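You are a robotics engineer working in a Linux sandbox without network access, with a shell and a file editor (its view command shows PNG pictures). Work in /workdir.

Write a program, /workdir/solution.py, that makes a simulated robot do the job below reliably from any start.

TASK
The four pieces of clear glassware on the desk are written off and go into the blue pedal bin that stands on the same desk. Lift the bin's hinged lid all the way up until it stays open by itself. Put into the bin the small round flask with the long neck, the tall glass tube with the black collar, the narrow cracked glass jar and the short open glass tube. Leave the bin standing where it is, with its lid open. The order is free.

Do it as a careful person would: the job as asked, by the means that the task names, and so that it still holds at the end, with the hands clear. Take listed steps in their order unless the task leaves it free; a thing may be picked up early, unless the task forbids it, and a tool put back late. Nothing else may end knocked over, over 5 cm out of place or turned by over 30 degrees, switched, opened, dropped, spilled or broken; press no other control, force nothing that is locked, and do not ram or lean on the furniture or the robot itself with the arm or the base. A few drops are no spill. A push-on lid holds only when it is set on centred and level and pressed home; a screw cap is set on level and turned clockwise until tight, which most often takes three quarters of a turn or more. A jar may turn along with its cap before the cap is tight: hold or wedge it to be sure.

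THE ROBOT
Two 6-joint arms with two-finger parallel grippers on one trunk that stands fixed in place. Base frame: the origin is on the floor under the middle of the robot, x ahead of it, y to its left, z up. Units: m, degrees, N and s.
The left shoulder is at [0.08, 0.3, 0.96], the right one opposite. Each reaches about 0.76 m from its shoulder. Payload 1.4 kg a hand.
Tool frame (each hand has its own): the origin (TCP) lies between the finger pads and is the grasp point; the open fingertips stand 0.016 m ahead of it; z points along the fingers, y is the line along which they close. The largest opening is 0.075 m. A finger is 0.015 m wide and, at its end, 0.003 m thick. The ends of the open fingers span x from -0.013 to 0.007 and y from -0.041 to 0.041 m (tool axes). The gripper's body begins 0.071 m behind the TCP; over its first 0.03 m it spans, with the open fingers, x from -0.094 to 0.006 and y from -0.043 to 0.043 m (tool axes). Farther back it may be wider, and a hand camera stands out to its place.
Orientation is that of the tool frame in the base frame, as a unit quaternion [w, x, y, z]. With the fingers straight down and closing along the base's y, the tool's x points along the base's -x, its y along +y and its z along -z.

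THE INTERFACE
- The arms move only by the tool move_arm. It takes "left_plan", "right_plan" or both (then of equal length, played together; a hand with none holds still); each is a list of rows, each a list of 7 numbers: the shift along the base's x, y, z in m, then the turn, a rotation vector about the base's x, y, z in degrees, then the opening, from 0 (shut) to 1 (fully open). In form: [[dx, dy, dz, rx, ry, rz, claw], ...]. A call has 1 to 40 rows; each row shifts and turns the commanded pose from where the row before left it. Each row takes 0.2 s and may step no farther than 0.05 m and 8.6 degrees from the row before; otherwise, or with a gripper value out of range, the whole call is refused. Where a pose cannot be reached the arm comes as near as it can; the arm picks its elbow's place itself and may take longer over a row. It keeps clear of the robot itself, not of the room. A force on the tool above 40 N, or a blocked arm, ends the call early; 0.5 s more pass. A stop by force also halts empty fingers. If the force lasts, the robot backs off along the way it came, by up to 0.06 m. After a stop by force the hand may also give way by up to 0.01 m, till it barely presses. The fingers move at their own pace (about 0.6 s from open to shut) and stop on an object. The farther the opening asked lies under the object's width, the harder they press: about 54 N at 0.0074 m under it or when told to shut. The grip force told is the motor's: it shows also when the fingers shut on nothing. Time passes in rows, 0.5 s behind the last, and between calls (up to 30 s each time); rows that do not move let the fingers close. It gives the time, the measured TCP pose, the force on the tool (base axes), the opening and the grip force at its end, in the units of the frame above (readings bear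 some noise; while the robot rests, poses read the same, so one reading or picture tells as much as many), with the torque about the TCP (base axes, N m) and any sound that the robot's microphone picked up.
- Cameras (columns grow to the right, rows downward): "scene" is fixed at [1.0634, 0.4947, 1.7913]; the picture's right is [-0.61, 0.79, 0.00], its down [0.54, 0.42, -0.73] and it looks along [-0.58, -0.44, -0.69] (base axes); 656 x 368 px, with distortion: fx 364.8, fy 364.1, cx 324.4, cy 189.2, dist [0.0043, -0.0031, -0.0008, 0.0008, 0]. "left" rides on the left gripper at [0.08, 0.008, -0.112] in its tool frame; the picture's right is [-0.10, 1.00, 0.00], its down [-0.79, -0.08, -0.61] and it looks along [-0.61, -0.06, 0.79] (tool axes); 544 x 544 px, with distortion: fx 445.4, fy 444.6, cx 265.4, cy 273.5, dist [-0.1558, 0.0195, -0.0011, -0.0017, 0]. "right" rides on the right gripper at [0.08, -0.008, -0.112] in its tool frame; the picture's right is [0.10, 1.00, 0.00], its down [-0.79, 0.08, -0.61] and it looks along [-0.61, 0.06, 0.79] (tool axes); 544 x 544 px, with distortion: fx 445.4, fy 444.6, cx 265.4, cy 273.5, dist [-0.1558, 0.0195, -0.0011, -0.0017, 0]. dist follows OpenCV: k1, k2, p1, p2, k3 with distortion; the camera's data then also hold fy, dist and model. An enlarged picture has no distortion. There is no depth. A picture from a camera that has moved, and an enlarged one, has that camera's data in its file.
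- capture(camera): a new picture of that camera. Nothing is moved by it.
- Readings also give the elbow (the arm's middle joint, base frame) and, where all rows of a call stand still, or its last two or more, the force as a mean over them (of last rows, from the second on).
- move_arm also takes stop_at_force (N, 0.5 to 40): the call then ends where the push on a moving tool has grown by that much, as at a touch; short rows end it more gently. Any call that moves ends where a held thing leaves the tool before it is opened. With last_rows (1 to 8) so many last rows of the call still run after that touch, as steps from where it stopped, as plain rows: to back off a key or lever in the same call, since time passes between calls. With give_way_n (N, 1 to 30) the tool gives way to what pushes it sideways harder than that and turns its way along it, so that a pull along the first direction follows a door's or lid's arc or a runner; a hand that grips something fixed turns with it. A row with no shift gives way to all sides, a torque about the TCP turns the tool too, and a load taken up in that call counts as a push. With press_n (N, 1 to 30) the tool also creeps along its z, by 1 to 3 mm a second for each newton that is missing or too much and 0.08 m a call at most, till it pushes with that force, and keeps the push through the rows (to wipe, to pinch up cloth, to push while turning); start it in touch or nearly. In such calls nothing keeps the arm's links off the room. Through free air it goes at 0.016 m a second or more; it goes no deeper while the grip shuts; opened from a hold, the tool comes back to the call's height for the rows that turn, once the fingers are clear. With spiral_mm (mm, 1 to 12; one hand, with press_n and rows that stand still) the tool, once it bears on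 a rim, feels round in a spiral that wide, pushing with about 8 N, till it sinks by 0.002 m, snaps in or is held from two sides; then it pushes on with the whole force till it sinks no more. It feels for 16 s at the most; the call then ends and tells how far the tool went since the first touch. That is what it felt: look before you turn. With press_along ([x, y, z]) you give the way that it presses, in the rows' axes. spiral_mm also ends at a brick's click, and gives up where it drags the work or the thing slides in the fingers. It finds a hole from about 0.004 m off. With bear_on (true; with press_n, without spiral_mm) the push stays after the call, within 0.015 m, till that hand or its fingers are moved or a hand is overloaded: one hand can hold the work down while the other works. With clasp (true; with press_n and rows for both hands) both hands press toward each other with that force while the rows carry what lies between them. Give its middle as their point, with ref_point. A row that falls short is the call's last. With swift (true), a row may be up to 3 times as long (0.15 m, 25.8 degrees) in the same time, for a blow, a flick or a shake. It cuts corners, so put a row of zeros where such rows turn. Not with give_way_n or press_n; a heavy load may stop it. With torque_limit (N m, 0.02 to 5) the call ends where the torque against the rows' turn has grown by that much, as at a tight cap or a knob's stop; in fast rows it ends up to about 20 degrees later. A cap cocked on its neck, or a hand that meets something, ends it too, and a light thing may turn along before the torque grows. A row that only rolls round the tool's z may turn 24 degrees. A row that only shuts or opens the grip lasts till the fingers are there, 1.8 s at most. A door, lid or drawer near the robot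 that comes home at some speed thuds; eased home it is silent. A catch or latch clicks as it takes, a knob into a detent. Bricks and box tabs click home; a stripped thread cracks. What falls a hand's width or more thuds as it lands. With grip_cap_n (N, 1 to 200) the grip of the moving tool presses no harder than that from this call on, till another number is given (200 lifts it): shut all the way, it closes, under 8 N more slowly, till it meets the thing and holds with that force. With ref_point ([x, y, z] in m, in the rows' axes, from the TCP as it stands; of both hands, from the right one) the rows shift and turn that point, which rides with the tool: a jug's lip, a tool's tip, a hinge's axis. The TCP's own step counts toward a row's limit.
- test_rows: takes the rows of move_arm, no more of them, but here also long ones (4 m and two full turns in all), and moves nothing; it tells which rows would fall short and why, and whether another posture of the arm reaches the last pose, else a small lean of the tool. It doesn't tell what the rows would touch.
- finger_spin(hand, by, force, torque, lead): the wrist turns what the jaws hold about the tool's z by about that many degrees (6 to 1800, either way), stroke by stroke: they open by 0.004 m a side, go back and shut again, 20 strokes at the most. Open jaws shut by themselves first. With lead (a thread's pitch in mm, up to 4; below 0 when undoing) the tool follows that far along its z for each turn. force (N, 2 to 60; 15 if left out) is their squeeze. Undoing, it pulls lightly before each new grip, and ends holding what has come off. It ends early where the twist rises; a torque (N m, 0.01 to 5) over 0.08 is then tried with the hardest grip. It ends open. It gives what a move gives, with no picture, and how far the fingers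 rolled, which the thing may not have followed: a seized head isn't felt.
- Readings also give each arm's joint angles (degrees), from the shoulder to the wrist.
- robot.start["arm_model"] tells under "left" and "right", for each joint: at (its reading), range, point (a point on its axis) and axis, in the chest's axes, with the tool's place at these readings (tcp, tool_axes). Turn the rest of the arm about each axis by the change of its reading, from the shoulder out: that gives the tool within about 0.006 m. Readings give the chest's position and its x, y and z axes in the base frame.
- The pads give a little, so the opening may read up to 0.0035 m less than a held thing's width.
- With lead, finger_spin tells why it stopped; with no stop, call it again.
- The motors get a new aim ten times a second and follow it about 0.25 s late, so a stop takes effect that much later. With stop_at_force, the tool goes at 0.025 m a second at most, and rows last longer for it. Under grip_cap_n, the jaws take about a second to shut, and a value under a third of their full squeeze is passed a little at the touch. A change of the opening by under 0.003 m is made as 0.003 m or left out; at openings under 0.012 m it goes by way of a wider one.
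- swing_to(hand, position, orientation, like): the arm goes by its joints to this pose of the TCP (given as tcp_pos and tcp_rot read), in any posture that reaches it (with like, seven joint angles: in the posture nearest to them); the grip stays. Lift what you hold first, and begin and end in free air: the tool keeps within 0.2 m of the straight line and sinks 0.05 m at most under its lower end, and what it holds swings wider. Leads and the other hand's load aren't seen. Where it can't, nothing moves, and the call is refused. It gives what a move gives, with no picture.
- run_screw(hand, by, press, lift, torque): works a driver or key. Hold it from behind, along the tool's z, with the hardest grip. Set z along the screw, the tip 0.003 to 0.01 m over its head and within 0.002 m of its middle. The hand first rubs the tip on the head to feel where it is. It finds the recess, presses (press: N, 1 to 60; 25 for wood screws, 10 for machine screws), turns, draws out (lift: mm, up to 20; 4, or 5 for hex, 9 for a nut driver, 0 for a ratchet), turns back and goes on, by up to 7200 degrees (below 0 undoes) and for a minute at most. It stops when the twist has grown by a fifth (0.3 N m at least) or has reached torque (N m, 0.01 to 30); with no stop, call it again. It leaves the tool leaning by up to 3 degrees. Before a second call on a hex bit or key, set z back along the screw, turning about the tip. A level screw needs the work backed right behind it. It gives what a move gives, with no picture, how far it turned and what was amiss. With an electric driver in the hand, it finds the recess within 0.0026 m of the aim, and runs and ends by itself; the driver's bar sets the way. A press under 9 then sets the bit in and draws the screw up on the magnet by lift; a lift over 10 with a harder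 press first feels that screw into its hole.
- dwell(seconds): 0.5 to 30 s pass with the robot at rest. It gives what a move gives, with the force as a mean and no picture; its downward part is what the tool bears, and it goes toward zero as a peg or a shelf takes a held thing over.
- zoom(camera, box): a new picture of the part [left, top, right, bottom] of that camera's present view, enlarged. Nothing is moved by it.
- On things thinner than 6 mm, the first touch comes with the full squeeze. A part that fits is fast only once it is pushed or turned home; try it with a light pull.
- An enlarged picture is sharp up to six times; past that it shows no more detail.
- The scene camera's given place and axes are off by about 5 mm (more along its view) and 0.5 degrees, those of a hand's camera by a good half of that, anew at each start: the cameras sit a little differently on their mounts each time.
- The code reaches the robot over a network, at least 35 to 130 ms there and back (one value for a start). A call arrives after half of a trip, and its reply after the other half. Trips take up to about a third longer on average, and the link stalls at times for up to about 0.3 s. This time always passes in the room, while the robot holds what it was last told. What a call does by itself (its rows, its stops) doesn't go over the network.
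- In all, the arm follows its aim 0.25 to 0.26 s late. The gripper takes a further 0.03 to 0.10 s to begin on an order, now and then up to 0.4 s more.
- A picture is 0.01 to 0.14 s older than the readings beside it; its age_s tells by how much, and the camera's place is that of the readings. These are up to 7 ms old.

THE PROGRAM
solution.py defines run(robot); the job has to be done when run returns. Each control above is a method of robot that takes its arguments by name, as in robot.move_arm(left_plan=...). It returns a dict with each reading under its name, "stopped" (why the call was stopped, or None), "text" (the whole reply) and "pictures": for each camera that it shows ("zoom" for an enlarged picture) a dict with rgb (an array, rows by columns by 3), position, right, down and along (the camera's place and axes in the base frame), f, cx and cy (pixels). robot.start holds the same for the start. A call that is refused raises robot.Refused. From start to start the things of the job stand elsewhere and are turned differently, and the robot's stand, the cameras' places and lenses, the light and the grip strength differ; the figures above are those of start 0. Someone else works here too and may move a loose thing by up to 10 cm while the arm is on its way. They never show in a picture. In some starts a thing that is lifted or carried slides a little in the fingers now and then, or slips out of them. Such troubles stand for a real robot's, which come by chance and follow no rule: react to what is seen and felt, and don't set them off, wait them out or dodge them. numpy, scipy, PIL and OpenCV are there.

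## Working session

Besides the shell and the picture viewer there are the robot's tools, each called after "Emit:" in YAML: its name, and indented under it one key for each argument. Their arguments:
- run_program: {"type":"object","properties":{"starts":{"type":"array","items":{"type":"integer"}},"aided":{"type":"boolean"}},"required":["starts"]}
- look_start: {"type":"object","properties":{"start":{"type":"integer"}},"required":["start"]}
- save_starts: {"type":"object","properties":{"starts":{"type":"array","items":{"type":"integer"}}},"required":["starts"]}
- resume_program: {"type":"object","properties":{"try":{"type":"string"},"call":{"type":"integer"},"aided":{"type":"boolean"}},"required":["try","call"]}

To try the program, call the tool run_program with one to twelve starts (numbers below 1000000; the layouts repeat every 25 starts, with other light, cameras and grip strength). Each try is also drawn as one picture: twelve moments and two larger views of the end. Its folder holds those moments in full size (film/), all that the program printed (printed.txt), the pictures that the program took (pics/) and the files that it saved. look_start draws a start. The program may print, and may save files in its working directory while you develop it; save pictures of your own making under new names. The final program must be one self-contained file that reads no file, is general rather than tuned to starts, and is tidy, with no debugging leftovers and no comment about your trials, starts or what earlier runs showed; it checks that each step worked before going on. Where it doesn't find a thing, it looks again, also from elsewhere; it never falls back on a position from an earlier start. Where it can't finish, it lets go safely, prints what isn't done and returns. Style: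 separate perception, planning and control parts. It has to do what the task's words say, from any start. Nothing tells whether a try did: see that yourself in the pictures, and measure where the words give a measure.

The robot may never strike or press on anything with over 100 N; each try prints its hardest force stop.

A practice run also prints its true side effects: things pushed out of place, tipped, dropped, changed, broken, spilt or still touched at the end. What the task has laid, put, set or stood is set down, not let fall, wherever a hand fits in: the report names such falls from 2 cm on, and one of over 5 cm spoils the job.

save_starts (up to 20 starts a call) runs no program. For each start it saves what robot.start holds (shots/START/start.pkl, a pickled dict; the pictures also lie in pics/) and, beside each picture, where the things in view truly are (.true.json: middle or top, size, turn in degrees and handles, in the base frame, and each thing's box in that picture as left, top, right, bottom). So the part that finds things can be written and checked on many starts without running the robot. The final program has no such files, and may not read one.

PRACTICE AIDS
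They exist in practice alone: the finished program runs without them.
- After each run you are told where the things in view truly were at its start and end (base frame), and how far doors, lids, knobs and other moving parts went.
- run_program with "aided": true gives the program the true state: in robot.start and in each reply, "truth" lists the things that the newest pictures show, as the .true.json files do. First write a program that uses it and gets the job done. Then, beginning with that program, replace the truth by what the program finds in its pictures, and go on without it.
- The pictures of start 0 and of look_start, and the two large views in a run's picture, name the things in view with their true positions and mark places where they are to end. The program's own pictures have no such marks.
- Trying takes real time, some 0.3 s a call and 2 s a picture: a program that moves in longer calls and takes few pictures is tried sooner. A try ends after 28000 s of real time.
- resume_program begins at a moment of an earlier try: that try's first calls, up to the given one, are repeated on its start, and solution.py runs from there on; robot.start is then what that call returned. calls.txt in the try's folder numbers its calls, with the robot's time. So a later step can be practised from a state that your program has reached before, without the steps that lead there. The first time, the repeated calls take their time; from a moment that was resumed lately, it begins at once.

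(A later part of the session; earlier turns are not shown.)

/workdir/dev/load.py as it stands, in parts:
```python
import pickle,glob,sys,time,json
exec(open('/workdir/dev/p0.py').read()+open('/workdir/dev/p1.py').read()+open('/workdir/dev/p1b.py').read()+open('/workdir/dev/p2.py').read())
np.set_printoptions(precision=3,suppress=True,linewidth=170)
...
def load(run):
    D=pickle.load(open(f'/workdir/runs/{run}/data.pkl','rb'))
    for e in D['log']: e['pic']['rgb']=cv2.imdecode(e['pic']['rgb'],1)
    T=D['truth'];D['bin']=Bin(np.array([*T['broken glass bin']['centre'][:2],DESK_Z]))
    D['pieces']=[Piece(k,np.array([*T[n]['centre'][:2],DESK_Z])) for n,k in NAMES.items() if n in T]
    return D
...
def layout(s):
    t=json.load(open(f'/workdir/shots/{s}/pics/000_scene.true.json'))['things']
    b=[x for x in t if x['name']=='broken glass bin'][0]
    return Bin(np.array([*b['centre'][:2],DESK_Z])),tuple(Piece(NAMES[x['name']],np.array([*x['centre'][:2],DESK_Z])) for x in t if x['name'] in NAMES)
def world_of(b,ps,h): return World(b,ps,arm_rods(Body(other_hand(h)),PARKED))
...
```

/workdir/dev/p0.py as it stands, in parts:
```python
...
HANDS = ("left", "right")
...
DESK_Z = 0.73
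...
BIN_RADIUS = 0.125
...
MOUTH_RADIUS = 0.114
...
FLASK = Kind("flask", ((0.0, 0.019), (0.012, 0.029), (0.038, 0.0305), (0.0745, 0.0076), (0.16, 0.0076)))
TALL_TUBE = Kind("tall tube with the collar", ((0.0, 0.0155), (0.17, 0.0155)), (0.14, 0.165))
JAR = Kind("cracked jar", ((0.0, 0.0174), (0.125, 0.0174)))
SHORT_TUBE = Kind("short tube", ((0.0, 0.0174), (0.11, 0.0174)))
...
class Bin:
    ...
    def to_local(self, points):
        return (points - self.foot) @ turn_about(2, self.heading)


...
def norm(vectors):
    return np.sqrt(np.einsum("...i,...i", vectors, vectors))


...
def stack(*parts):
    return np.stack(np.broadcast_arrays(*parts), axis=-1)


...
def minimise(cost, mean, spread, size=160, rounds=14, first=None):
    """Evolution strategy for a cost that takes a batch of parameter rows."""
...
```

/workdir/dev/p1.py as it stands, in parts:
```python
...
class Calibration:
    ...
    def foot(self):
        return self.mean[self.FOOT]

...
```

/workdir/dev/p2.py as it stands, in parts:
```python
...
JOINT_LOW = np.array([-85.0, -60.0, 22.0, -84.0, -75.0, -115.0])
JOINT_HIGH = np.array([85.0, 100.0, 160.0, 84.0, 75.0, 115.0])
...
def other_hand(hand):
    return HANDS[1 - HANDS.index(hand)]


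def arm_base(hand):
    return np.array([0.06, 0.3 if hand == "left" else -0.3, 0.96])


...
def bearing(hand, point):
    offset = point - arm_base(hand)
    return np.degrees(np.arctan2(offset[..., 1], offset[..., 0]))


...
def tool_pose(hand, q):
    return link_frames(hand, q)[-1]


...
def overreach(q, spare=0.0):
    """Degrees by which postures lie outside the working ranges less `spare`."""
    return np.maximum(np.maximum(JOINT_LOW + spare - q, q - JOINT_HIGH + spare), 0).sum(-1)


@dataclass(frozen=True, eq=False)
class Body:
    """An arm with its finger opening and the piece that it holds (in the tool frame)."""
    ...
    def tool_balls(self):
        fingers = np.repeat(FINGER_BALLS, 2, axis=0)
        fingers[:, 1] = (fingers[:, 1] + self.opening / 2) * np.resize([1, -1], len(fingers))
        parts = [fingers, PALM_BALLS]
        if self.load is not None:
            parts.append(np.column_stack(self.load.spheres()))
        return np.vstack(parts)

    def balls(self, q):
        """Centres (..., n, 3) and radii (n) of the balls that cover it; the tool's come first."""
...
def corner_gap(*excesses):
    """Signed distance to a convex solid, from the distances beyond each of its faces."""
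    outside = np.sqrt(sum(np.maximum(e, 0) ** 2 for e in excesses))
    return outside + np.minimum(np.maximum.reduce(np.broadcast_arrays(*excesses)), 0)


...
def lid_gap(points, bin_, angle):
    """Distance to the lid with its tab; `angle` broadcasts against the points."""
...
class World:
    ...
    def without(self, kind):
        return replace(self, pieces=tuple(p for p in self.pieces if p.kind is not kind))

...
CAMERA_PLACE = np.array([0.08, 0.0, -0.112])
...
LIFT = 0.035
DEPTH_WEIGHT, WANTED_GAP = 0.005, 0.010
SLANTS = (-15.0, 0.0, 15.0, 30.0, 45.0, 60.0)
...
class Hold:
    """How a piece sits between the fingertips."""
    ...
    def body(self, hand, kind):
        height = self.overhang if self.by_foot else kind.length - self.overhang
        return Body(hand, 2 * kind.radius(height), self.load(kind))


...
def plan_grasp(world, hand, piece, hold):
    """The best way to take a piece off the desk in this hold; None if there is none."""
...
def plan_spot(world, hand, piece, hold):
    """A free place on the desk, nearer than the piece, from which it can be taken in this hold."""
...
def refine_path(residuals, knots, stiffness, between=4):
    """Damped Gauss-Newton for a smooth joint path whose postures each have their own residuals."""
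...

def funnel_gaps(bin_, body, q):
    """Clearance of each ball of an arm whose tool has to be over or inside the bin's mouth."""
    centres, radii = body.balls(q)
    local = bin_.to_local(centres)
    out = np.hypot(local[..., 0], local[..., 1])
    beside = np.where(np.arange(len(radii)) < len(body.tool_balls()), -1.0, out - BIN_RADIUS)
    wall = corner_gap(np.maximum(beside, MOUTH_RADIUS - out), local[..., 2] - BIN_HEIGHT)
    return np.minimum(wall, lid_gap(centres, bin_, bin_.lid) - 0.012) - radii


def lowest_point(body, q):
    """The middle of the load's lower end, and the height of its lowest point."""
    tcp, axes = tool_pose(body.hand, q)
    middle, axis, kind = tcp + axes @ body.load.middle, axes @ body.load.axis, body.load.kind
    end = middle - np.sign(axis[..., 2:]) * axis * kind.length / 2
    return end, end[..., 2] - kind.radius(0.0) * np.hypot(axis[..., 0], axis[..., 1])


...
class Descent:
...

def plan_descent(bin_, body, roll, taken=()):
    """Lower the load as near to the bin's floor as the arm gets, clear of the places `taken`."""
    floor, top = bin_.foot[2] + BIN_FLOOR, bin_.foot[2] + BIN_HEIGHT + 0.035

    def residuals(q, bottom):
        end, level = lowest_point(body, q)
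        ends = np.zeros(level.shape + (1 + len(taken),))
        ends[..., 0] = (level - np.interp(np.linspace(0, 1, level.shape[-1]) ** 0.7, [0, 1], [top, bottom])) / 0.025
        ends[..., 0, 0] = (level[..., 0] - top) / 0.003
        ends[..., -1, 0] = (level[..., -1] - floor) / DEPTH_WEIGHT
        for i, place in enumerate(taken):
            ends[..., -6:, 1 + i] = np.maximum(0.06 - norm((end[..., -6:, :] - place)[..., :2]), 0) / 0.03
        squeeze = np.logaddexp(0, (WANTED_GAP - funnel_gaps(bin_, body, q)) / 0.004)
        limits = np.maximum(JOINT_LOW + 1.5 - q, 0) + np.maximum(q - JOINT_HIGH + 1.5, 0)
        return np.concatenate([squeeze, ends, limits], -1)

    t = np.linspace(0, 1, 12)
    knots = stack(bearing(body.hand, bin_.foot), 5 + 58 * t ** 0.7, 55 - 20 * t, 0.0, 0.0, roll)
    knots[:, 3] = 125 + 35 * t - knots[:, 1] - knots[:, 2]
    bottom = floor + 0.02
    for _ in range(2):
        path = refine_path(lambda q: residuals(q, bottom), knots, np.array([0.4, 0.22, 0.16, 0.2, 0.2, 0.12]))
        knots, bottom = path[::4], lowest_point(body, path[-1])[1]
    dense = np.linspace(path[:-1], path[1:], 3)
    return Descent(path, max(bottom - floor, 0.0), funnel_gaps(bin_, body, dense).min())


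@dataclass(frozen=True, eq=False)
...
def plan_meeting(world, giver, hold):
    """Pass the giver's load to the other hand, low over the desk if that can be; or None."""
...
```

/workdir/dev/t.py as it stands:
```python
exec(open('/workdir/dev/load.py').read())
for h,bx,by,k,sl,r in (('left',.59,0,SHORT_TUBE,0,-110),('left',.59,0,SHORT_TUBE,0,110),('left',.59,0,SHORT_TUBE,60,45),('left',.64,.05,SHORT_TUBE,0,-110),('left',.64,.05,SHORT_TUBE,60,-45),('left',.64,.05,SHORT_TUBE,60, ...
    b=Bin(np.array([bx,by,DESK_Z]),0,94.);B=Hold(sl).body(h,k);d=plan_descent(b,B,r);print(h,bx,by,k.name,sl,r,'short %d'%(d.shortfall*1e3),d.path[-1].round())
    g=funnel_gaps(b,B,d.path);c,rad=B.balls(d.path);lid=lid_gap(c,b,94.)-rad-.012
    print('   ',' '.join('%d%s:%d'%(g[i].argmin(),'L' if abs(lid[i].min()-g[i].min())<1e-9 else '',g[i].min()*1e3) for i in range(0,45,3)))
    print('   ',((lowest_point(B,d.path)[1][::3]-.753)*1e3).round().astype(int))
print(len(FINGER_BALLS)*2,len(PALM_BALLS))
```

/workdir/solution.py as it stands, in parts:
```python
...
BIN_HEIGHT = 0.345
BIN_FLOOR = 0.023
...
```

```bash
cd /workdir; python3 - <<'E'
s=open('dev/p2.py').read()
a=s.index('def plan_descent(');b=s.index('@dataclass(frozen=True, eq=False)\nclass Meeting')
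s=s[:a]+'''def plan_descent(bin_, body, roll, taken=()):
    """Lower the load as near to the bin's floor as the arm gets, clear of the places `taken`."""
    floor, top = bin_.foot[2] + BIN_FLOOR, bin_.foot[2] + BIN_HEIGHT + 0.035

    def residuals(q, levels, leeway):
        end, level = lowest_point(body, q)
        squeeze = np.logaddexp(0, (WANTED_GAP - funnel_gaps(bin_, body, q)) / 0.004)
        limits = np.maximum(JOINT_LOW + 1.5 - q, 0) + np.maximum(q - JOINT_HIGH + 1.5, 0)
        crowding = [np.maximum(0.06 - norm((end - place)[..., :2]), 0) / 0.03 * (levels < floor + 0.08)
                    for place in taken]
        return np.concatenate([squeeze, 3 * limits, stack((level - levels) / leeway, *crowding)], -1)

    t = np.linspace(0, 1, 12)
    knots = stack(bearing(body.hand, bin_.foot), 5 + 58 * t ** 0.7, 55 - 20 * t, 0.0, 0.0, roll)
    knots[:, 3] = 125 + 35 * t - knots[:, 1] - knots[:, 2]
    stiffness = np.array([0.4, 0.22, 0.16, 0.2, 0.2, 0.12])
    deepest = refine_path(lambda q: residuals(q, floor, DEPTH_WEIGHT), knots[-1:], stiffness)[0]
    share = np.linspace(0, 1, 45) ** 0.8
    for leeway in (0.01, 0.002):
        levels = top + share * (lowest_point(body, deepest)[1] - top)
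        path = refine_path(lambda q: residuals(q, levels, leeway), knots, stiffness)
        knots = path[::4]
    dense = np.linspace(path[:-1], path[1:], 3)
    return Descent(path, max(lowest_point(body, path[-1])[1] - floor, 0.0), funnel_gaps(bin_, body, dense).min())


'''+s[b:]
open('dev/p2.py','w').write(s)
E
python3 dev/t.py
```

```text
left 0.59 0 short tube 0 -110 short 30 [ -29.   68.   23.   67.  -13. -114.]
    34L:23 44:23 44:21 44:20 44:20 44:18 31:13 31:14 31:15 44:14 43:6 43:-16 43:3 43:3 43:2
    [355 319 290 264 240 217 196 174 154 133 116  96  77  58  41]
left 0.59 0 short tube 0 110 short 31 [-31.  68.  23.  67.   9. 114.]
    43L:18 43L:18 44:17 44:18 44:16 43L:10 23:-9 43L:6 30:9 43L:11 43:9 38:8 55:7 55:3 55:1
    [355 319 290 265 240 219 197 175 154 134 115  95  77  58  42]
left 0.59 0 short tube 60 45 short 39 [-30.  68.  23.  53.  25.  44.]
    43L:22 44:23 44:21 44:20 43:16 43:17 43:18 43:18 43:19 23:15 23:12 23:13 23:13 43:9 43:2
    [355 320 291 267 243 221 199 179 159 139 120 101  83  65  49]
left 0.64 0.05 short tube 0 -110 short 47 [ -22.   68.   23.   59.  -11. -114.]
    34L:24 34L:25 34L:27 44:27 22:22 44:18 31:11 31:12 31:12 36:8 43:0 38:-3 38:-5 55:-10 55:-14
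    [355 321 293 269 245 224 203 182 162 144 126 108  90  74  58]
left 0.64 0.05 short tube 60 -45 short 52 [-23.  68.  23.  46. -24. -41.]
    31L:20 31L:19 44:18 44:18 44:17 31L:15 43:7 43:-9 31:1 43:5 43:11 55:11 55:5 55:0 55:-5
    [355 321 294 270 247 225 207 188 167 146 128 110  93  77  62]
left 0.64 0.05 short tube 60 45 short 52 [-24.  68.  23.  46.  24.  39.]
    43L:19 43L:21 43L:21 43L:20 44:22 43:19 43:5 43:-4 17:-13 43:0 23:11 43:11 55:5 55:0 55:-5
    [355 321 294 270 247 226 206 190 180 148 128 110  93  77  62]
left 0.64 0.05 flask 60 -45 short 23 [-23.  67.  23.  42. -24. -33.]
    31L:25 31L:19 31L:19 31L:20 31L:21 31L:20 31L:16 43:7 43:-5 43:-15 43:-26 31L:8 43:11 55:9 55:1
    [355 318 289 262 238 215 192 171 152 139 112  89  70  52  34]
left 0.64 0.05 flask 60 45 short 23 [-24.  67.  23.  42.  25.  33.]
    43L:19 43L:22 43L:21 43L:19 43L:19 43L:18 43L:17 43:12 43:-2 43:-10 43:-23 23:8 43:10 55:9 55:1
    [355 318 289 263 238 215 192 171 151 140 113  90  71  52  34]
right 0.59 0.05 flask 60 -45 short 25 [ 34.  67.  23.  41. -25. -33.]
    44:50 44:32 44:30 44:30 44:28 44:25 44:21 43:12 43:-1 43:-12 43:-29 43:-27 45:2 55:7 55:0
    [355 318 289 263 239 216 193 172 153 139 124 100  71  54  37]
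right 0.64 0.05 flask 60 -45 short 143 [ 33.  52.  23.  58. -13. -34.]
    44:52 44:37 44:31 44:31 44:31 44:30 44:30 44:28 45:27 45:24 43:14 43:5 43:-2 43:-10 43:-18
    [355 331 311 293 276 261 246 231 217 203 190 177 167 157 148]
24 20
```

```bash
cd /workdir; cat > dev/t.py <<'E'
exec(open('/workdir/dev/load.py').read())
def bottleneck(b,B,z,roll):
    def cost(q):
        c,r=B.balls(q);g=funnel_gaps(b,B,q)
        return -g.min(1)*1e3+np.abs(c[:,43,2]-z)*3e3+3*overreach(q,1.5)
    best=min((minimise(cost,[bearing(B.hand,b.foot),55,35,50,0,roll],[4,10,10,15,15,25],size=120,rounds=40,first=1000) for _ in range(2)),key=lambda x:x[1])
    q=best[0];g=funnel_gaps(b,B,q);return '%d (roll %d side %d elbow %d lev %d %s)'%(g.min()*1e3,q[5],q[4],q[2],(lowest_point(B,q)[1]-.753)*1e3,np.argsort(g)[:3].tolist())
for h,bx,by,k,sl,r in (('left',.59,0,SHORT_TUBE,0,-100),('left',.64,.05,SHORT_TUBE,0,-100),('left',.64,.05,SHORT_TUBE,60,-45),('left',.64,.05,FLASK,60,-45),('left',.64,.05,FLASK,75,-45),('left',.64,.05,FLASK,0,-100),('left',.59,.05,FLASK,60,-45)):
    b=Bin(np.array([bx,by,DESK_Z]),0,94.);B=Hold(sl).body(h,k);print(h,bx,by,k.name,sl,r)
    for dz in (.03,.01,-.01,-.03): print('   ',dz,bottleneck(b,B,1.075+dz,r))
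E
python3 dev/t.py
```

```text
left 0.59 0 short tube 0 -100
    0.03 13 (roll -42 side -10 elbow 33 lev 248 [43, 53, 54])
    0.01 3 (roll -113 side -17 elbow 32 lev 143 [43, 44, 63])
    -0.01 3 (roll -113 side -19 elbow 28 lev 123 [31, 43, 62])
    -0.03 4 (roll -113 side -19 elbow 24 lev 102 [43, 62, 31])
left 0.64 0.05 short tube 0 -100
    0.03 12 (roll -24 side -1 elbow 38 lev 260 [43, 31, 38])
    0.01 -6 (roll -69 side -9 elbow 30 lev 197 [43, 42, 25])
    -0.01 58 (roll 0 side -22 elbow 59 lev 408 [43, 53, 64])
    -0.03 0 (roll -100 side -13 elbow 23 lev 112 [31, 38, 43])
left 0.64 0.05 short tube 60 -45
    0.03 23 (roll -3 side 4 elbow 49 lev 336 [43, 44, 55])
    0.01 14 (roll -28 side -19 elbow 23 lev 271 [43, 44, 22])
    -0.01 14 (roll -28 side -19 elbow 23 lev 244 [43, 44, 22])
    -0.03 15 (roll -29 side -19 elbow 23 lev 217 [43, 44, 22])
left 0.64 0.05 flask 60 -45
    0.03 13 (roll -9 side -14 elbow 37 lev 221 [43, 25, 27])
    0.01 5 (roll -33 side -25 elbow 23 lev 215 [43, 31, 44])
    -0.01 6 (roll -32 side -22 elbow 23 lev 189 [44, 43, 31])
    -0.03 8 (roll -31 side -20 elbow 23 lev 162 [43, 31, 45])
left 0.64 0.05 flask 75 -45
    0.03 22 (roll -19 side -18 elbow 25 lev 256 [45, 43, 31])
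    0.01 18 (roll -24 side -22 elbow 23 lev 228 [43, 45, 31])
    -0.01 19 (roll -24 side -20 elbow 23 lev 202 [45, 43, 31])
    -0.03 21 (roll -25 side -23 elbow 23 lev 177 [43, 45, 31])
left 0.64 0.05 flask 0 -100
    0.03 12 (roll -42 side -14 elbow 31 lev 205 [43, 8, 12])
    0.01 -6 (roll -47 side -20 elbow 35 lev 191 [43, 12, 16])
    -0.01 -4 (roll -110 side -8 elbow 23 lev 64 [37, 44, 43])
    -0.03 -5 (roll -103 side -9 elbow 23 lev 51 [38, 31, 44])
left 0.59 0.05 flask 60 -45
    0.03 18 (roll -27 side -21 elbow 29 lev 219 [43, 45, 44])
    0.01 22 (roll 60 side 23 elbow 23 lev 165 [3, 43, 44])
    -0.01 19 (roll 44 side 15 elbow 35 lev 153 [45, 43, 3])
    -0.03 17 (roll 24 side 5 elbow 26 lev 137 [45, 43, 44])
```

```bash
cd /workdir; python3 - <<'E'
s=open('dev/p2.py').read()
a=s.index('def funnel_gaps(');b=s.index('def lowest_point')
s=s[:a]+'''def funnel_gaps(bin_, body, q):
    """Clearance of each ball of an arm whose tool has to keep within a funnel over the bin's mouth."""
    centres, radii = body.balls(q)
    local = bin_.to_local(centres)
    out, over = np.hypot(local[..., 0], local[..., 1]), local[..., 2] - BIN_HEIGHT
    inside, flare = MOUTH_RADIUS - out, np.maximum(over, 0)
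    funnel = np.where(flare < inside, np.hypot(inside, flare), (inside + flare) / np.sqrt(2))
    funnel = np.where(inside > 0, np.hypot(inside, flare), flare + np.maximum(inside, -0.03 - flare) * FLARE)
    wall = corner_gap(np.maximum(out - BIN_RADIUS, inside), over)
    gaps = np.where(np.arange(len(radii)) < len(body.tool_balls()), funnel, wall)
    return np.minimum(gaps, lid_gap(centres, bin_, bin_.lid) - 0.01) - radii


'''.replace("    funnel = np.where(flare < inside, np.hypot(inside, flare), (inside + flare) / np.sqrt(2))\n","").replace("flare + np.maximum(inside, -0.03 - flare) * FLARE","flare + FLARE * inside")+s[b:]
a=s.index('def plan_descent(');b=s.index('@dataclass(frozen=True, eq=False)\nclass Meeting')
s=s[:a]+'''def plan_descent(bin_, body, roll, taken=()):
    """Lower the load as near to the bin's floor as the arm gets, clear of the places `taken`.

    The hand's camera stands out most, so the postures are spaced evenly by its height.
    """
    floor, top = bin_.foot[2] + BIN_FLOOR, bin_.foot[2] + BIN_HEIGHT + 0.035
    stiffness = np.array([0.4, 0.22, 0.16, 0.2, 0.2, 0.12])

    def camera_height(q):
        tcp, axes = tool_pose(body.hand, q)
        return (tcp + axes @ CAMERA_PLACE)[..., 2]

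    def residuals(q, at_top, at_floor, *more):
        end, level = lowest_point(body, q)
        squeeze = np.logaddexp(0, (WANTED_GAP - funnel_gaps(bin_, body, q)) / 0.004)
        limits = np.maximum(JOINT_LOW + 1.5 - q, 0) + np.maximum(q - JOINT_HIGH + 1.5, 0)
        crowding = [np.maximum(0.06 - norm((end - place)[..., :2]), 0) / 0.012 for place in taken]
        aims = stack(at_top * (level - top) / 0.003, at_floor * (level - floor) / DEPTH_WEIGHT,
                     *(at_floor * part for part in crowding), *more)
        return np.concatenate([squeeze, 3 * limits, aims], -1)

    swing = bearing(body.hand, bin_.foot)
    ends = [refine_path(lambda q: residuals(q, 1 - low, low, *np.moveaxis(q - seed, -1, 0) / 25), seed[None], stiffness)[0]
            for low, seed in enumerate(np.array([[swing, 25, 40, 65, 0, roll], [swing, 63, 35, 60, 0, roll]]))]
    share = np.linspace(0, 1, 45)
    heights = np.interp(share ** 0.8, [0, 1], camera_height(np.array(ends)))
    between = (share > 0) & (share < 1)
    path = refine_path(lambda q: residuals(q, share == 0, share == 1, between * (camera_height(q) - heights) / 0.006),
                       np.linspace(*ends, 12), stiffness)
    dense = np.linspace(path[:-1], path[1:], 3)
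    return Descent(path, max(lowest_point(body, path[-1])[1] - floor, 0.0), funnel_gaps(bin_, body, dense).min())


'''+s[b:]
s=s.replace("DEPTH_WEIGHT, WANTED_GAP = 0.005, 0.010","DEPTH_WEIGHT, WANTED_GAP, FLARE = 0.005, 0.010, 0.6")
open('dev/p2.py','w').write(s)
E
cat > dev/t.py <<'E'
exec(open('/workdir/dev/load.py').read())
for h,bx,by,k,sl,r in (('left',.59,0,SHORT_TUBE,0,-110),('left',.59,0,SHORT_TUBE,0,110),('left',.59,0,SHORT_TUBE,60,45),('left',.64,.05,SHORT_TUBE,0,-110),('left',.64,.05,SHORT_TUBE,60,-45),('left',.64,.05,SHORT_TUBE,60,45),('left',.64,.05,FLASK,60,-45),('left',.64,.05,FLASK,60,45),('right',.59,.05,FLASK,60,-45),('right',.59,-.15,FLASK,60,-45)):
    t0=time.time();b=Bin(np.array([bx,by,DESK_Z]),0,94.);B=Hold(sl).body(h,k);d=plan_descent(b,B,r);print(h,bx,by,k.name,sl,r,'short %d gap %d'%(d.shortfall*1e3,d.gap*1e3),d.path[0].round(),d.path[-1].round(),'%.1f'%(time.time()-t0))
    g=funnel_gaps(b,B,d.path);c,rad=B.balls(d.path);lid=lid_gap(c,b,94.)-rad-.01;I=list(range(0,45,4))
    print('   ',' '.join('%d%s:%d'%(g[i].argmin(),'L' if abs(lid[i].min()-g[i].min())<1e-9 else '',g[i].min()*1e3) for i in I),((lowest_point(B,d.path)[1][I]-.753)*1e3).round().astype(int))
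E
python3 dev/t.py
```

```text
left 0.59 0 short tube 0 -110 short 33 gap -2 [ -32.   39.   23.   66.   -3. -114.] [ -29.   68.   23.   66.  -13. -114.] 0.2
    34L:24 44:27 44:24 44:22 22:19 31:13 43:12 43:7 43:1 43:1 43:3 54:1 [357 317 281 251 224 196 164 152 118  91  74  34]
left 0.59 0 short tube 0 110 short 33 gap -3 [-40.  37.  23.  70.  -5. 111.] [-31.  68.  23.  66.  11. 114.] 0.2
    43L:20 43L:22 43L:20 43L:17 43L:12 43L:7 43L:-1 43:9 38:9 43:8 55:6 54:0 [358 324 293 269 249 232 209 124 102  80  70  33]
left 0.59 0 short tube 60 45 short 40 gap 0 [-39.  35.  23.  61.  10.  47.] [-30.  68.  25.  51.  24.  40.] 0.2
    43L:15 43L:21 43L:26 43:26 43:15 43:17 43:18 43:18 23:14 23:13 23:13 43:0 [358 328 291 263 238 211 184 159 134 105  86  41]
left 0.64 0.05 short tube 0 -110 short 53 gap -14 [ -26.   34.   33.   62.   -3. -113.] [ -22.   68.   23.   57.  -13. -109.] 0.2
    30L:28 34L:27 34L:30 22:31 22:19 44:14 31:10 43:7 43:3 38:-2 43:-2 55:-14 [357 320 288 263 241 220 179 151 132 107 108  54]
left 0.64 0.05 short tube 60 -45 short 56 gap -6 [-26.  36.  26.  56. -13. -53.] [-23.  68.  23.  44. -24. -35.] 0.3
    31L:18 31L:22 31L:23 22L:20 43:12 43:13 43:14 43:15 43:16 43:16 55:11 54:-6 [358 342 313 294 274 242 211 182 155 125 114  56]
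left 0.64 0.05 short tube 60 45 short 55 gap -6 [-31.  34.  28.  57.  10.  52.] [-24.  68.  23.  44.  24.  36.] 0.2
    43L:17 43L:20 43L:25 43:25 43:15 43:16 43:16 43:16 43:17 43:16 55:11 55:-6 [358 331 297 272 249 222 197 172 149 123 114  56]
left 0.64 0.05 flask 60 -45 short 25 gap -1 [-26.  30.  23.  59. -18. -37.] [-23.  67.  23.  41. -25. -32.] 0.2
    44:37 22L:24 31L:19 31L:21 43:16 43:3 43:6 43:8 43:11 43:12 45:14 55:-1 [358 327 290 263 242 214 172 143 114  85  65  25]
left 0.64 0.05 flask 60 45 short 25 gap -1 [-31.  32.  25.  57.  11.  50.] [-24.  67.  23.  41.  24.  32.] 0.2
    43L:24 43L:19 43L:23 43L:29 43:19 43:11 43:12 43:12 43:13 43:13 45:14 55:-1 [358 320 279 246 218 188 159 133 108  83  64  25]
right 0.59 0.05 flask 60 -45 short 28 gap -3 [ 39.  34.  23.  58. -13. -56.] [ 34.  67.  23.  40. -24. -31.] 0.2
    44:74 44:75 43:57 43:41 43:20 43:11 43:11 43:11 43:12 43:12 45:13 55:-3 [358 320 280 248 219 189 161 135 111  85  68  28]
right 0.59 -0.15 flask 60 -45 short 1 gap 13 [ 17.  31.  23.  62. -13. -50.] [ 16.  59.  38.  50. -19. -33.] 0.1
    44:47 44:25 44:26 44:26 44:25 43:17 43:18 43:19 43:19 22:18 43:16 43:13 [357 314 272 237 205 176 147 118  90  61  34   2]
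```

```bash
cd /workdir; cat > dev/t.py <<'E'
exec(open('/workdir/dev/load.py').read())
C={}
def desc(b,h,k,sl):
    key=(round(b.foot[0],2),round(b.foot[1]/.05),h,k,sl)
    if key not in C: C[key]=min((plan_descent(b,Hold(sl).body(h,k),r*(110 if sl<=30 else 45)) for r in (-1,1)),key=lambda d:d.cost)
    return C[key]
for s in range(25):
    b,ps=layout(s);b=replace(b,lid=94.);o=[]
    for p in sorted(ps,key=lambda p:p.kind.length):
        opts=[];ideal=[]
        for h in HANDS:
            if norm((b.foot-arm_base(h))[:2])>.65: continue
            for sl in (0,15,30,45,60,75):
                d=desc(b,h,p.kind,sl);ideal.append((d.cost,h,sl,d));g=plan_grasp(world_of(b,ps,h),h,p,Hold(sl))
                if g: opts.append((d.cost+g.cost,h,sl,d,g))
        i=min(ideal,key=lambda x:x[0]);t='%s '%p.kind.name[:2]
        if opts: c=min(opts,key=lambda x:x[0]);t+='%s%d %d/%d g%.0f'%(c[1][0],c[2],c[3].shortfall*1e3,c[3].gap*1e3,c[4].cost)
        else: t+='NONE'
        if not opts or c[3].shortfall>i[3].shortfall+.005: t+=' [%s%d %d]'%(i[1][0],i[2],i[3].shortfall*1e3)
        o.append(t.ljust(27))
    print('%2d %.2f %5.2f'%(s,*b.foot[:2]),''.join(o))
E
python3 dev/t.py
```

```text
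 0 0.59  0.15 sh l15 6/7 g0              cr l30 3/9 g1              fl l75 2/13 g1             ta NONE [l0 0]             
 1 0.59  0.10 sh l30 14/5 g0             cr l15 4/7 g0              fl l75 3/11 g0             ta l45 1/8 g0              
 2 0.59 -0.25 sh r75 14/3 g2 [r0 2]      cr r45 3/10 g0             fl r45 1/11 g1             ta r45 1/11 g0             
 3 0.59  0.00 sh l60 39/0 g0 [r0 33]     cr l45 28/1 g0             fl r45 7/5 g0              ta r45 4/7 g0              
 4 0.59  0.05 sh l30 23/3 g0             cr l15 12/4 g0             fl l75 7/8 g1 [l45 2]      ta r60 23/-1 g0 [l45 1]    
 5 0.59  0.05 sh l45 26/2 g0 [l0 20]     cr l15 12/4 g0             fl l75 7/8 g0 [l45 2]      ta r60 23/-1 g0 [l45 1]    
 6 0.59  0.05 sh l45 26/2 g0 [l0 20]     cr l15 12/4 g0             fl l60 3/12 g0             ta r60 23/-1 g0 [l45 1]    
 7 0.59  0.05 sh l15 20/4 g0             cr l15 12/4 g0             fl l60 3/12 g0             ta r60 23/-1 g0 [l45 1]    
 8 0.59 -0.15 sh NONE [r0 6]             cr r45 5/9 g0              fl r15 0/9 g0              ta r30 0/5 g0              
 9 0.59  0.15 sh l30 8/7 g0              cr l45 5/9 g0              fl l45 1/9 g0              ta NONE [l0 0]             
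10 0.64  0.05 sh l60 56/-6 g1            cr l45 46/-4 g0            fl l75 29/-1 g0            ta NONE [l60 20]           
11 0.59 -0.15 sh r75 21/3 g0 [r0 6]      cr NONE [r0 1]             fl r45 1/9 g0              ta r45 1/11 g0             
12 0.59  0.05 sh l45 26/2 g0 [l0 20]     cr l15 12/4 g0             fl l75 7/8 g0 [l45 2]      ta r60 23/-1 g0 [l45 1]    
13 0.64  0.05 sh l45 55/-6 g3            cr l45 46/-4 g0            fl l75 29/-1 g0            ta NONE [l60 20]           
14 0.59  0.05 sh l30 23/3 g1             cr l15 12/4 g0             fl l75 7/8 g1 [l45 2]      ta l75 4/10 g1             
15 0.59  0.05 sh l30 23/3 g3             cr l15 12/4 g0             fl r60 28/-3 g0 [l45 2]    ta r60 23/-1 g0 [l45 1]    
16 0.59 -0.05 sh l75 64/-7 g0 [r0 19]    cr r75 27/2 g2 [r0 11]     fl r45 2/10 g0             ta r45 1/11 g0             
17 0.64  0.05 sh l60 56/-6 g0            cr l45 46/-4 g0            fl l75 29/-1 g0            ta NONE [l60 20]           
18 0.59  0.05 sh l15 20/4 g0             cr l45 17/4 g1 [l0 11]     fl r60 28/-3 g0 [l45 2]    ta l60 1/13 g0             
19 0.59  0.00 sh l60 39/0 g0 [r0 33]     cr l45 28/1 g0             fl r45 7/5 g0              ta r45 4/7 g0              
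20 0.59  0.05 sh l45 26/2 g0 [l0 20]     cr l15 12/4 g0             fl l60 3/12 g0             ta r60 23/-1 g0 [l45 1]    
21 0.59  0.05 sh l30 23/3 g0             cr l15 12/4 g0             fl l60 3/12 g0             ta r60 23/-1 g0 [l45 1]    
22 0.59  0.05 sh l45 26/2 g2 [l0 20]     cr l15 12/4 g0             fl l60 3/12 g1             ta r60 23/-1 g0 [l45 1]    
23 0.59  0.10 sh l30 14/5 g0             cr l45 10/6 g1 [l0 4]      fl l45 1/12 g0             ta NONE [l0 0]             
24 0.59  0.00 sh l45 37/0 g0             cr l45 28/1 g0             fl r45 7/5 g0              ta r45 4/7 g0              
```

```bash
cd /workdir; cat > dev/t.py <<'E'
exec(open('/workdir/dev/load.py').read())
for s,k,h in ((0,TALL_TUBE,'left'),(23,TALL_TUBE,'left'),(4,TALL_TUBE,'left'),(10,TALL_TUBE,'left'),(13,TALL_TUBE,'left'),(17,TALL_TUBE,'left'),(8,SHORT_TUBE,'right'),(11,JAR,'right'),(16,SHORT_TUBE,'right'),(2,SHORT_TUBE,'right'),(15,FLASK,'left')):
    b,ps=layout(s);b=replace(b,lid=94.);p=[x for x in ps if x.kind is k][0];g=other_hand(h);print(s,b.foot[:2],k.name,p.foot[:2])
    W=world_of(b,(p,),h);Wg=world_of(b,(p,),g);o=[]
    for sl in (15,30,45,60,75):
        S=plan_spot(W,h,p,Hold(sl));o.append('%d:%d %s'%(sl,len(S),S[0].foot[:2] if S else ''))
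    print('   spots',*o,'| giver',[sl for sl in (0,15,30,45,60,75) if plan_grasp(Wg,g,p,Hold(sl))])
    if k is not FLASK:
        o=[]
        for sl in (0,30,60):
            t0=time.time();m=plan_meeting(Wg.without(k),Hold(60).body(g,k),Hold(sl,by_foot=True))
            if m: t,a=tool_pose(g,m.offer);L=Hold(60).load(k);o.append('%d: c%.1f at %s ax %s'%(sl,m.grasp.cost,t+a@L.middle,(a@L.axis).round(1)))
            else: o.append('%d: none'%sl)
        print('   meet',*o,'%.1fs'%(time.time()-t0))
E
python3 dev/t.py
```

```text
0 [0.59 0.15] tall tube with the collar [ 0.724 -0.162]
   spots 15:0  30:2 [ 0.49  -0.075] 45:14 [ 0.49 -0.15] 60:26 [ 0.515 -0.2  ] 75:28 [ 0.515 -0.225] | giver [60, 75]
   meet 0: c3.1 at [ 0.488 -0.24   1.11 ] ax [-0.  -1.  -0.1] 30: c2.6 at [ 0.473 -0.025  1.024] ax [ 0.5 -0.8 -0.2] 60: c0.9 at [ 0.582 -0.286  0.837] ax [ 0. -1. -0.] 1.1s
23 [0.59 0.1 ] tall tube with the collar [ 0.666 -0.294]
   spots 15:0  30:0  45:7 [ 0.49  -0.175] 60:19 [ 0.515 -0.2  ] 75:27 [ 0.49  -0.275] | giver [45, 60, 75]
   meet 0: c3.3 at [ 0.48  -0.133  1.134] ax [ 0.3 -0.9 -0.2] 30: c1.5 at [ 0.499 -0.356  0.863] ax [-0.  -1.   0.1] 60: c2.8 at [ 0.584 -0.306  1.067] ax [-0.  -1.  -0.2] 1.7s
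4 [0.59 0.05] tall tube with the collar [ 0.529 -0.306]
   spots 15:0  30:0  45:2 [ 0.49  -0.175] 60:11 [ 0.49 -0.25] 75:21 [ 0.49  -0.275] | giver [15, 30, 45, 60, 75]
   meet 0: c3.4 at [0.482 0.054 1.153] ax [ 0.6 -0.8  0. ] 30: c3.4 at [ 0.487 -0.08   1.15 ] ax [ 0.4 -0.9 -0.2] 60: c3.3 at [ 0.506 -0.323  1.137] ax [-0.2 -1.  -0.1] 1.7s
10 [0.64 0.05] tall tube with the collar [ 0.715 -0.275]
   spots 15:0  30:0  45:0  60:5 [ 0.54 -0.2 ] 75:14 [ 0.54 -0.25] | giver [60, 75]
   meet 0: c3.1 at [ 0.486 -0.069  0.963] ax [ 0.4 -0.9 -0.2] 30: c2.8 at [ 0.499 -0.102  0.952] ax [ 0.4 -0.9 -0.1] 60: c1.2 at [ 0.529 -0.349  0.855] ax [-0.1 -1.   0.1] 1.7s
13 [0.64 0.05] tall tube with the collar [ 0.713 -0.336]
   spots 15:0  30:0  45:0  60:5 [ 0.54 -0.2 ] 75:14 [ 0.54 -0.25] | giver [60, 75]
   meet 0: c3.2 at [ 0.506 -0.092  1.004] ax [ 0.6 -0.8 -0. ] 30: c3.4 at [0.532 0.07  1.15 ] ax [ 0.7 -0.8  0.1] 60: c0.9 at [ 0.543 -0.289  0.832] ax [-0.  -1.  -0.1] 1.6s
17 [0.64 0.05] tall tube with the collar [ 0.716 -0.211]
   spots 15:0  30:0  45:0  60:5 [ 0.54 -0.2 ] 75:14 [ 0.54 -0.25] | giver [60, 75]
   meet 0: c3.4 at [0.525 0.062 1.15 ] ax [ 0.6 -0.8  0.1] 30: c1.5 at [ 0.533 -0.342  0.868] ax [ 0.1 -1.   0.1] 60: c3.1 at [ 0.523 -0.164  1.098] ax [ 0.2 -1.  -0.2] 1.1s
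8 [ 0.59 -0.15] short tube [0.721 0.113]
   spots 15:0  30:5 [0.49 0.1 ] 45:22 [0.54  0.125] 60:31 [0.49  0.125] 75:32 [0.49 0.1 ] | giver [60, 75]
   meet 0: c1.6 at [0.465 0.165 0.846] ax [ 0.6  0.8 -0.2] 30: c1.1 at [0.489 0.192 0.829] ax [ 0.3  1.  -0.1] 60: c1.0 at [0.508 0.146 0.83 ] ax [ 0.4  0.9 -0.1] 1.1s
11 [ 0.59 -0.15] cracked jar [0.596 0.021]
   spots 15:0  30:5 [0.49 0.1 ] 45:22 [0.54  0.125] 60:31 [0.49  0.125] 75:32 [0.49 0.1 ] | giver [45, 60, 75]
   meet 0: c1.5 at [0.479 0.179 0.838] ax [ 0.5  0.8 -0.2] 30: c1.2 at [0.486 0.192 0.837] ax [ 0.2  1.  -0.1] 60: c1.8 at [0.518 0.223 0.958] ax [0.  1.  0.1] 1.1s
16 [ 0.59 -0.05] short tube [0.714 0.24 ]
   spots 15:0  30:0  45:6 [0.49 0.2 ] 60:18 [0.49 0.25] 75:26 [0.49  0.225] | giver [45, 60, 75]
   meet 0: c1.7 at [0.466 0.105 0.842] ax [ 0.7  0.7 -0.3] 30: c3.6 at [ 0.469 -0.045  1.16 ] ax [-0.2  0.9 -0.3] 60: c3.2 at [ 0.487 -0.212  1.128] ax [-0.1  1.   0.2] 1.1s
2 [ 0.59 -0.25] short tube [ 0.677 -0.059]
   spots 15:4 [0.49 0.  ] 30:21 [0.49 0.  ] 45:32 [0.515 0.05 ] 60:32 [0.565 0.075] 75:32 [0.49 0.  ] | giver [60, 75]
   meet 0: c1.2 at [0.496 0.179 0.827] ax [ 0.5  0.9 -0.1] 30: c0.9 at [0.654 0.181 0.835] ax [ 0.3  1.  -0.1] 60: c1.2 at [0.498 0.12  0.823] ax [ 0.1  1.  -0.1] 1.1s
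15 [0.59 0.05] flask [ 0.648 -0.174]
   spots 15:0  30:0  45:2 [ 0.49  -0.175] 60:11 [ 0.49 -0.25] 75:20 [ 0.49  -0.275] | giver [45, 60, 75]
```

```bash
cd /workdir; cut -c1-130 runs/016_start3/printed.txt | sed -n '13,60p' | sed 's/gap \[[^]]*\]//' 
```

```text
0 8 err [2. 0. 1.] lead [-1. -3. -5.] z 1.228  [ 7. 24. 34.] bin [0. 0.] [-2.7, 1.8, -4.1]
0 10 err [  3.  -1. -10.] lead [-4. -2.  5.] z 1.215  [ 4. 25. 37.] bin [0. 0.] [5.3, -2.8, 2.5]
0 12 err [-0. -1. -3.] lead [-5. -1.  8.] z 1.205  [ 8. 29. 39.] bin [0. 0.] [1.6, -1.3, 1.2]
0 14 err [-3.  1.  9.] lead [-1. -1. -1.] z 1.200  [11. 32. 42.] bin [0. 0.] [3.3, -2.1, 3.3]
0 16 err [-3. -1.  5.] lead [ 2. -0. -5.] z 1.180  [16. 37. 47.] bin [0. 0.] [4.7, -4.1, 5.2]
0 18 err [ 1. -0.  2.] lead [ 0.  0. -7.] z 1.161  [17. 38. 48.] bin [0. 0.] [-1.1, -0.7, 1.1]
0 20 err [-2.  0. -1.] lead [ 2.  0. -6.] z 1.142  [19. 40. 50.] bin [0. 0.] [0.5, 0.4, 1.3]
0 22 err [1. 0. 4.] lead [  1.  -0. -10.] z 1.130  [19. 41. 46.] bin [0. 0.] [-5.7, 2.5, -2.0]
0 26 err [-0. -1. -1.] lead [ 1.  1. -7.] z 1.091  [14. 22. 27.] bin [0. 0.] [-5.9, 3.6, -3.1]
0 28 err [-0.  1. -2.] lead [ 1. -0. -5.] z 1.071  [10. 12. 21.] bin [0. 0.] [1.9, -1.9, 2.2]
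0 30 err [ 0. -0.  3.] lead [ 1.  0. -8.] z 1.056  [ 8. 17. 20.] bin [0. 0.] [-6.2, 3.2, -1.9]
0 32 err [1. 1. 2.] lead [ -0.  -0. -11.] z 1.032  [ 8. 19. 19.] bin [0. 0.] [1.4, -1.4, 2.1]
0 34 err [ 1. -0. -7.] lead [-1. -0. -3.] z 0.999  [11. 13. 21.] bin [0. 0.] [1.5, -1.3, 0.8]
0 36 err [0. 0. 4.] lead [-2. -0. -7.] z 0.985  [10. 12. 15.] bin [0. 0.] [-9.3, 4.5, -2.8]
0 38 err [-0.  1.  2.] lead [ -1.  -2. -10.] z 0.959  [ 7.  8. 12.] bin [0. 0.] [-5.8, 3.5, 0.7]
0 40 err [-2. -3. -8.] lead [ 0.  1. -2.] z 0.903  [3. 5. 7.] bin [0. 0.] [9.3, -6.0, 1.3]
0 42 err [ 6. -8. 28.] lead [ -5.   9. -31.] z 0.895  [-2.  2.  3.] bin [0. 0.] [5.9, -4.7, 5.4]
plan 60 50 0.0294697779629286 -0.00987175875440923 [-30.154  66.27   30.616  58.925  26.948  59.663]
60 0 err [ 0. -0. -4.] lead [-1.  1. -2.] z 1.171  [14. 38. 50.] bin [0. 0.] [0.4, -0.7, 1.8]
60 2 err [-0.  1.  3.] lead [-0. -0. -5.] z 1.168  [13. 37. 49.] bin [0. 0.] [-5.4, 3.4, -4.5]
60 4 err [ 0.  0. -2.] lead [-1. -1. -2.] z 1.153  [14. 38. 50.] bin [0. 0.] [4.6, -3.9, 5.9]
60 6 err [-0.  1.  3.] lead [-0. -1. -5.] z 1.149  [14. 38. 51.] bin [0. 0.] [-4.6, 2.5, -3.4]
60 8 err [ 0. -0. -2.] lead [-0. -1. -3.] z 1.136  [15. 40. 53.] bin [0. 0.] [2.9, -1.5, 1.8]
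60 10 err [ 0. -1.  5.] lead [-0.  0. -8.] z 1.135  [16. 41. 53.] bin [0. 0.] [1.5, -2.2, 3.0]
60 12 err [  1.  -1. -17.] lead [-1.  1.  9.] z 1.105  [16. 41. 43.] bin [0. 0.] [8.4, -5.6, 4.2]
60 14 err [-1. -0. 11.] lead [ 0.  1. -2.] z 1.126  [17. 42. 54.] bin [0. 0.] [-2.5, 0.8, -1.5]
60 16 err [ 0. -0.  6.] lead [-0.  2. -8.] z 1.113  [17. 42. 47.] bin [0. 0.] [-8.6, 3.9, -3.6]
60 18 err [-0.  0. -7.] lead [ 0.  1. -1.] z 1.093  [16. 41. 42.] bin [0. 0.] [4.1, -2.5, 1.8]
60 20 err [-1.  1.  4.] lead [ 1.  0. -5.] z 1.098  [17. 42. 42.] bin [0. 0.] [2.5, -2.7, 1.8]
60 22 err [ 2. -1.  4.] lead [-1.  1. -8.] z 1.092  [16. 39. 43.] bin [0. 0.] [-6.5, 2.8, -3.0]
60 24 err [-1.  1.  1.] lead [-0. -0. -9.] z 1.081  [11. 38. 39.] bin [0. 0.] [-9.8, 5.0, -5.3]
60 26 err [ -1.   0. -10.] lead [ 1. -0.  1.] z 1.062  [ 7. 31. 31.] bin [0. 0.] [-5.0, 2.0, -2.0]
60 28 err [ 1. -1.  4.] lead [ 0.  1. -3.] z 1.063  [11. 34. 34.] bin [0. 0.] [-4.5, 3.2, -1.7]
60 30 err [-0.  1.  4.] lead [ 1. -0. -7.] z 1.050  [10. 27. 30.] bin [0. 0.] [-7.1, 3.0, -2.8]
60 32 err [ 0. -1. -5.] lead [ 0.  1. -2.] z 1.027  [11. 20. 20.] bin [0. 0.] [-0.5, 0.5, 0.2]
60 34 err [-0.  0.  6.] lead [ 1.  1. -9.] z 1.024  [ 8. 19. 22.] bin [0. 0.] [-0.8, -1.1, 0.8]
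60 36 err [ 1. -0. -9.] lead [-0.  1.  0.] z 0.986  [ 5.  9. 10.] bin [0. 0.] [-3.2, 0.7, -0.8]
60 38 err [-1.  0.  3.] lead [ 0.  1. -3.] z 0.974  [ 6.  7. 13.] bin [0. 0.] [-8.7, 3.6, -1.8]
60 40 err [2. 1. 3.] lead [-1. -0. -6.] z 0.921  [1. 3. 9.] bin [0. 0.] [0.4, -0.3, 0.9]
60 42 err [ 19. -10.  36.] lead [-19.   9. -44.] z 0.905  [-1.  3.  6.] bin [0. 0.] [-1.1, 1.6, -1.1]
plan 0 110 0.0122634407752652 -0.02489231397198582 [-30.198  66.102  31.833  70.348   8.561 111.94 ]
0 0 err [ 2.  2. -1.] lead [-0. -1. -3.] z 1.194  [-2. -1.  4.] bin [0. 0.] [-4.3, 2.2, -4.2]
0 2 err [ 2.  1. -2.] lead [-2. -2. -1.] z 1.207  [1. 4. 7.] bin [0. 0.] [-0.8, 0.3, -0.3]
0 4 err [-1.  1.  3.] lead [-1. -4. -4.] z 1.216  [3. 9. 9.] bin [0. 0.] [-2.3, 1.9, -3.4]
0 6 err [ 1.  0. -6.] lead [-2. -4.  2.] z 1.212  [3. 4. 6.] bin [0. 0.] [2.0, -0.2, 0.6]
0 8 err [-1. -1.  7.] lead [-1. -3. -6.] z 1.226  [ 7.  9. 10.] bin [0. 0.] [-2.8, 3.1, -3.0]
0 10 err [ 0. -1. -4.] lead [-1. -2. -2.] z 1.215  [-5. -1.  1.] bin [0. 0.] [-1.6, 1.3, -2.2]
0 12 err [-1.  5. 32.] lead [  1.  -7. -33.] z 1.211  [-19.   5.  17.] bin [1. 1.] [-7.0, 2.5, 0.1]
```

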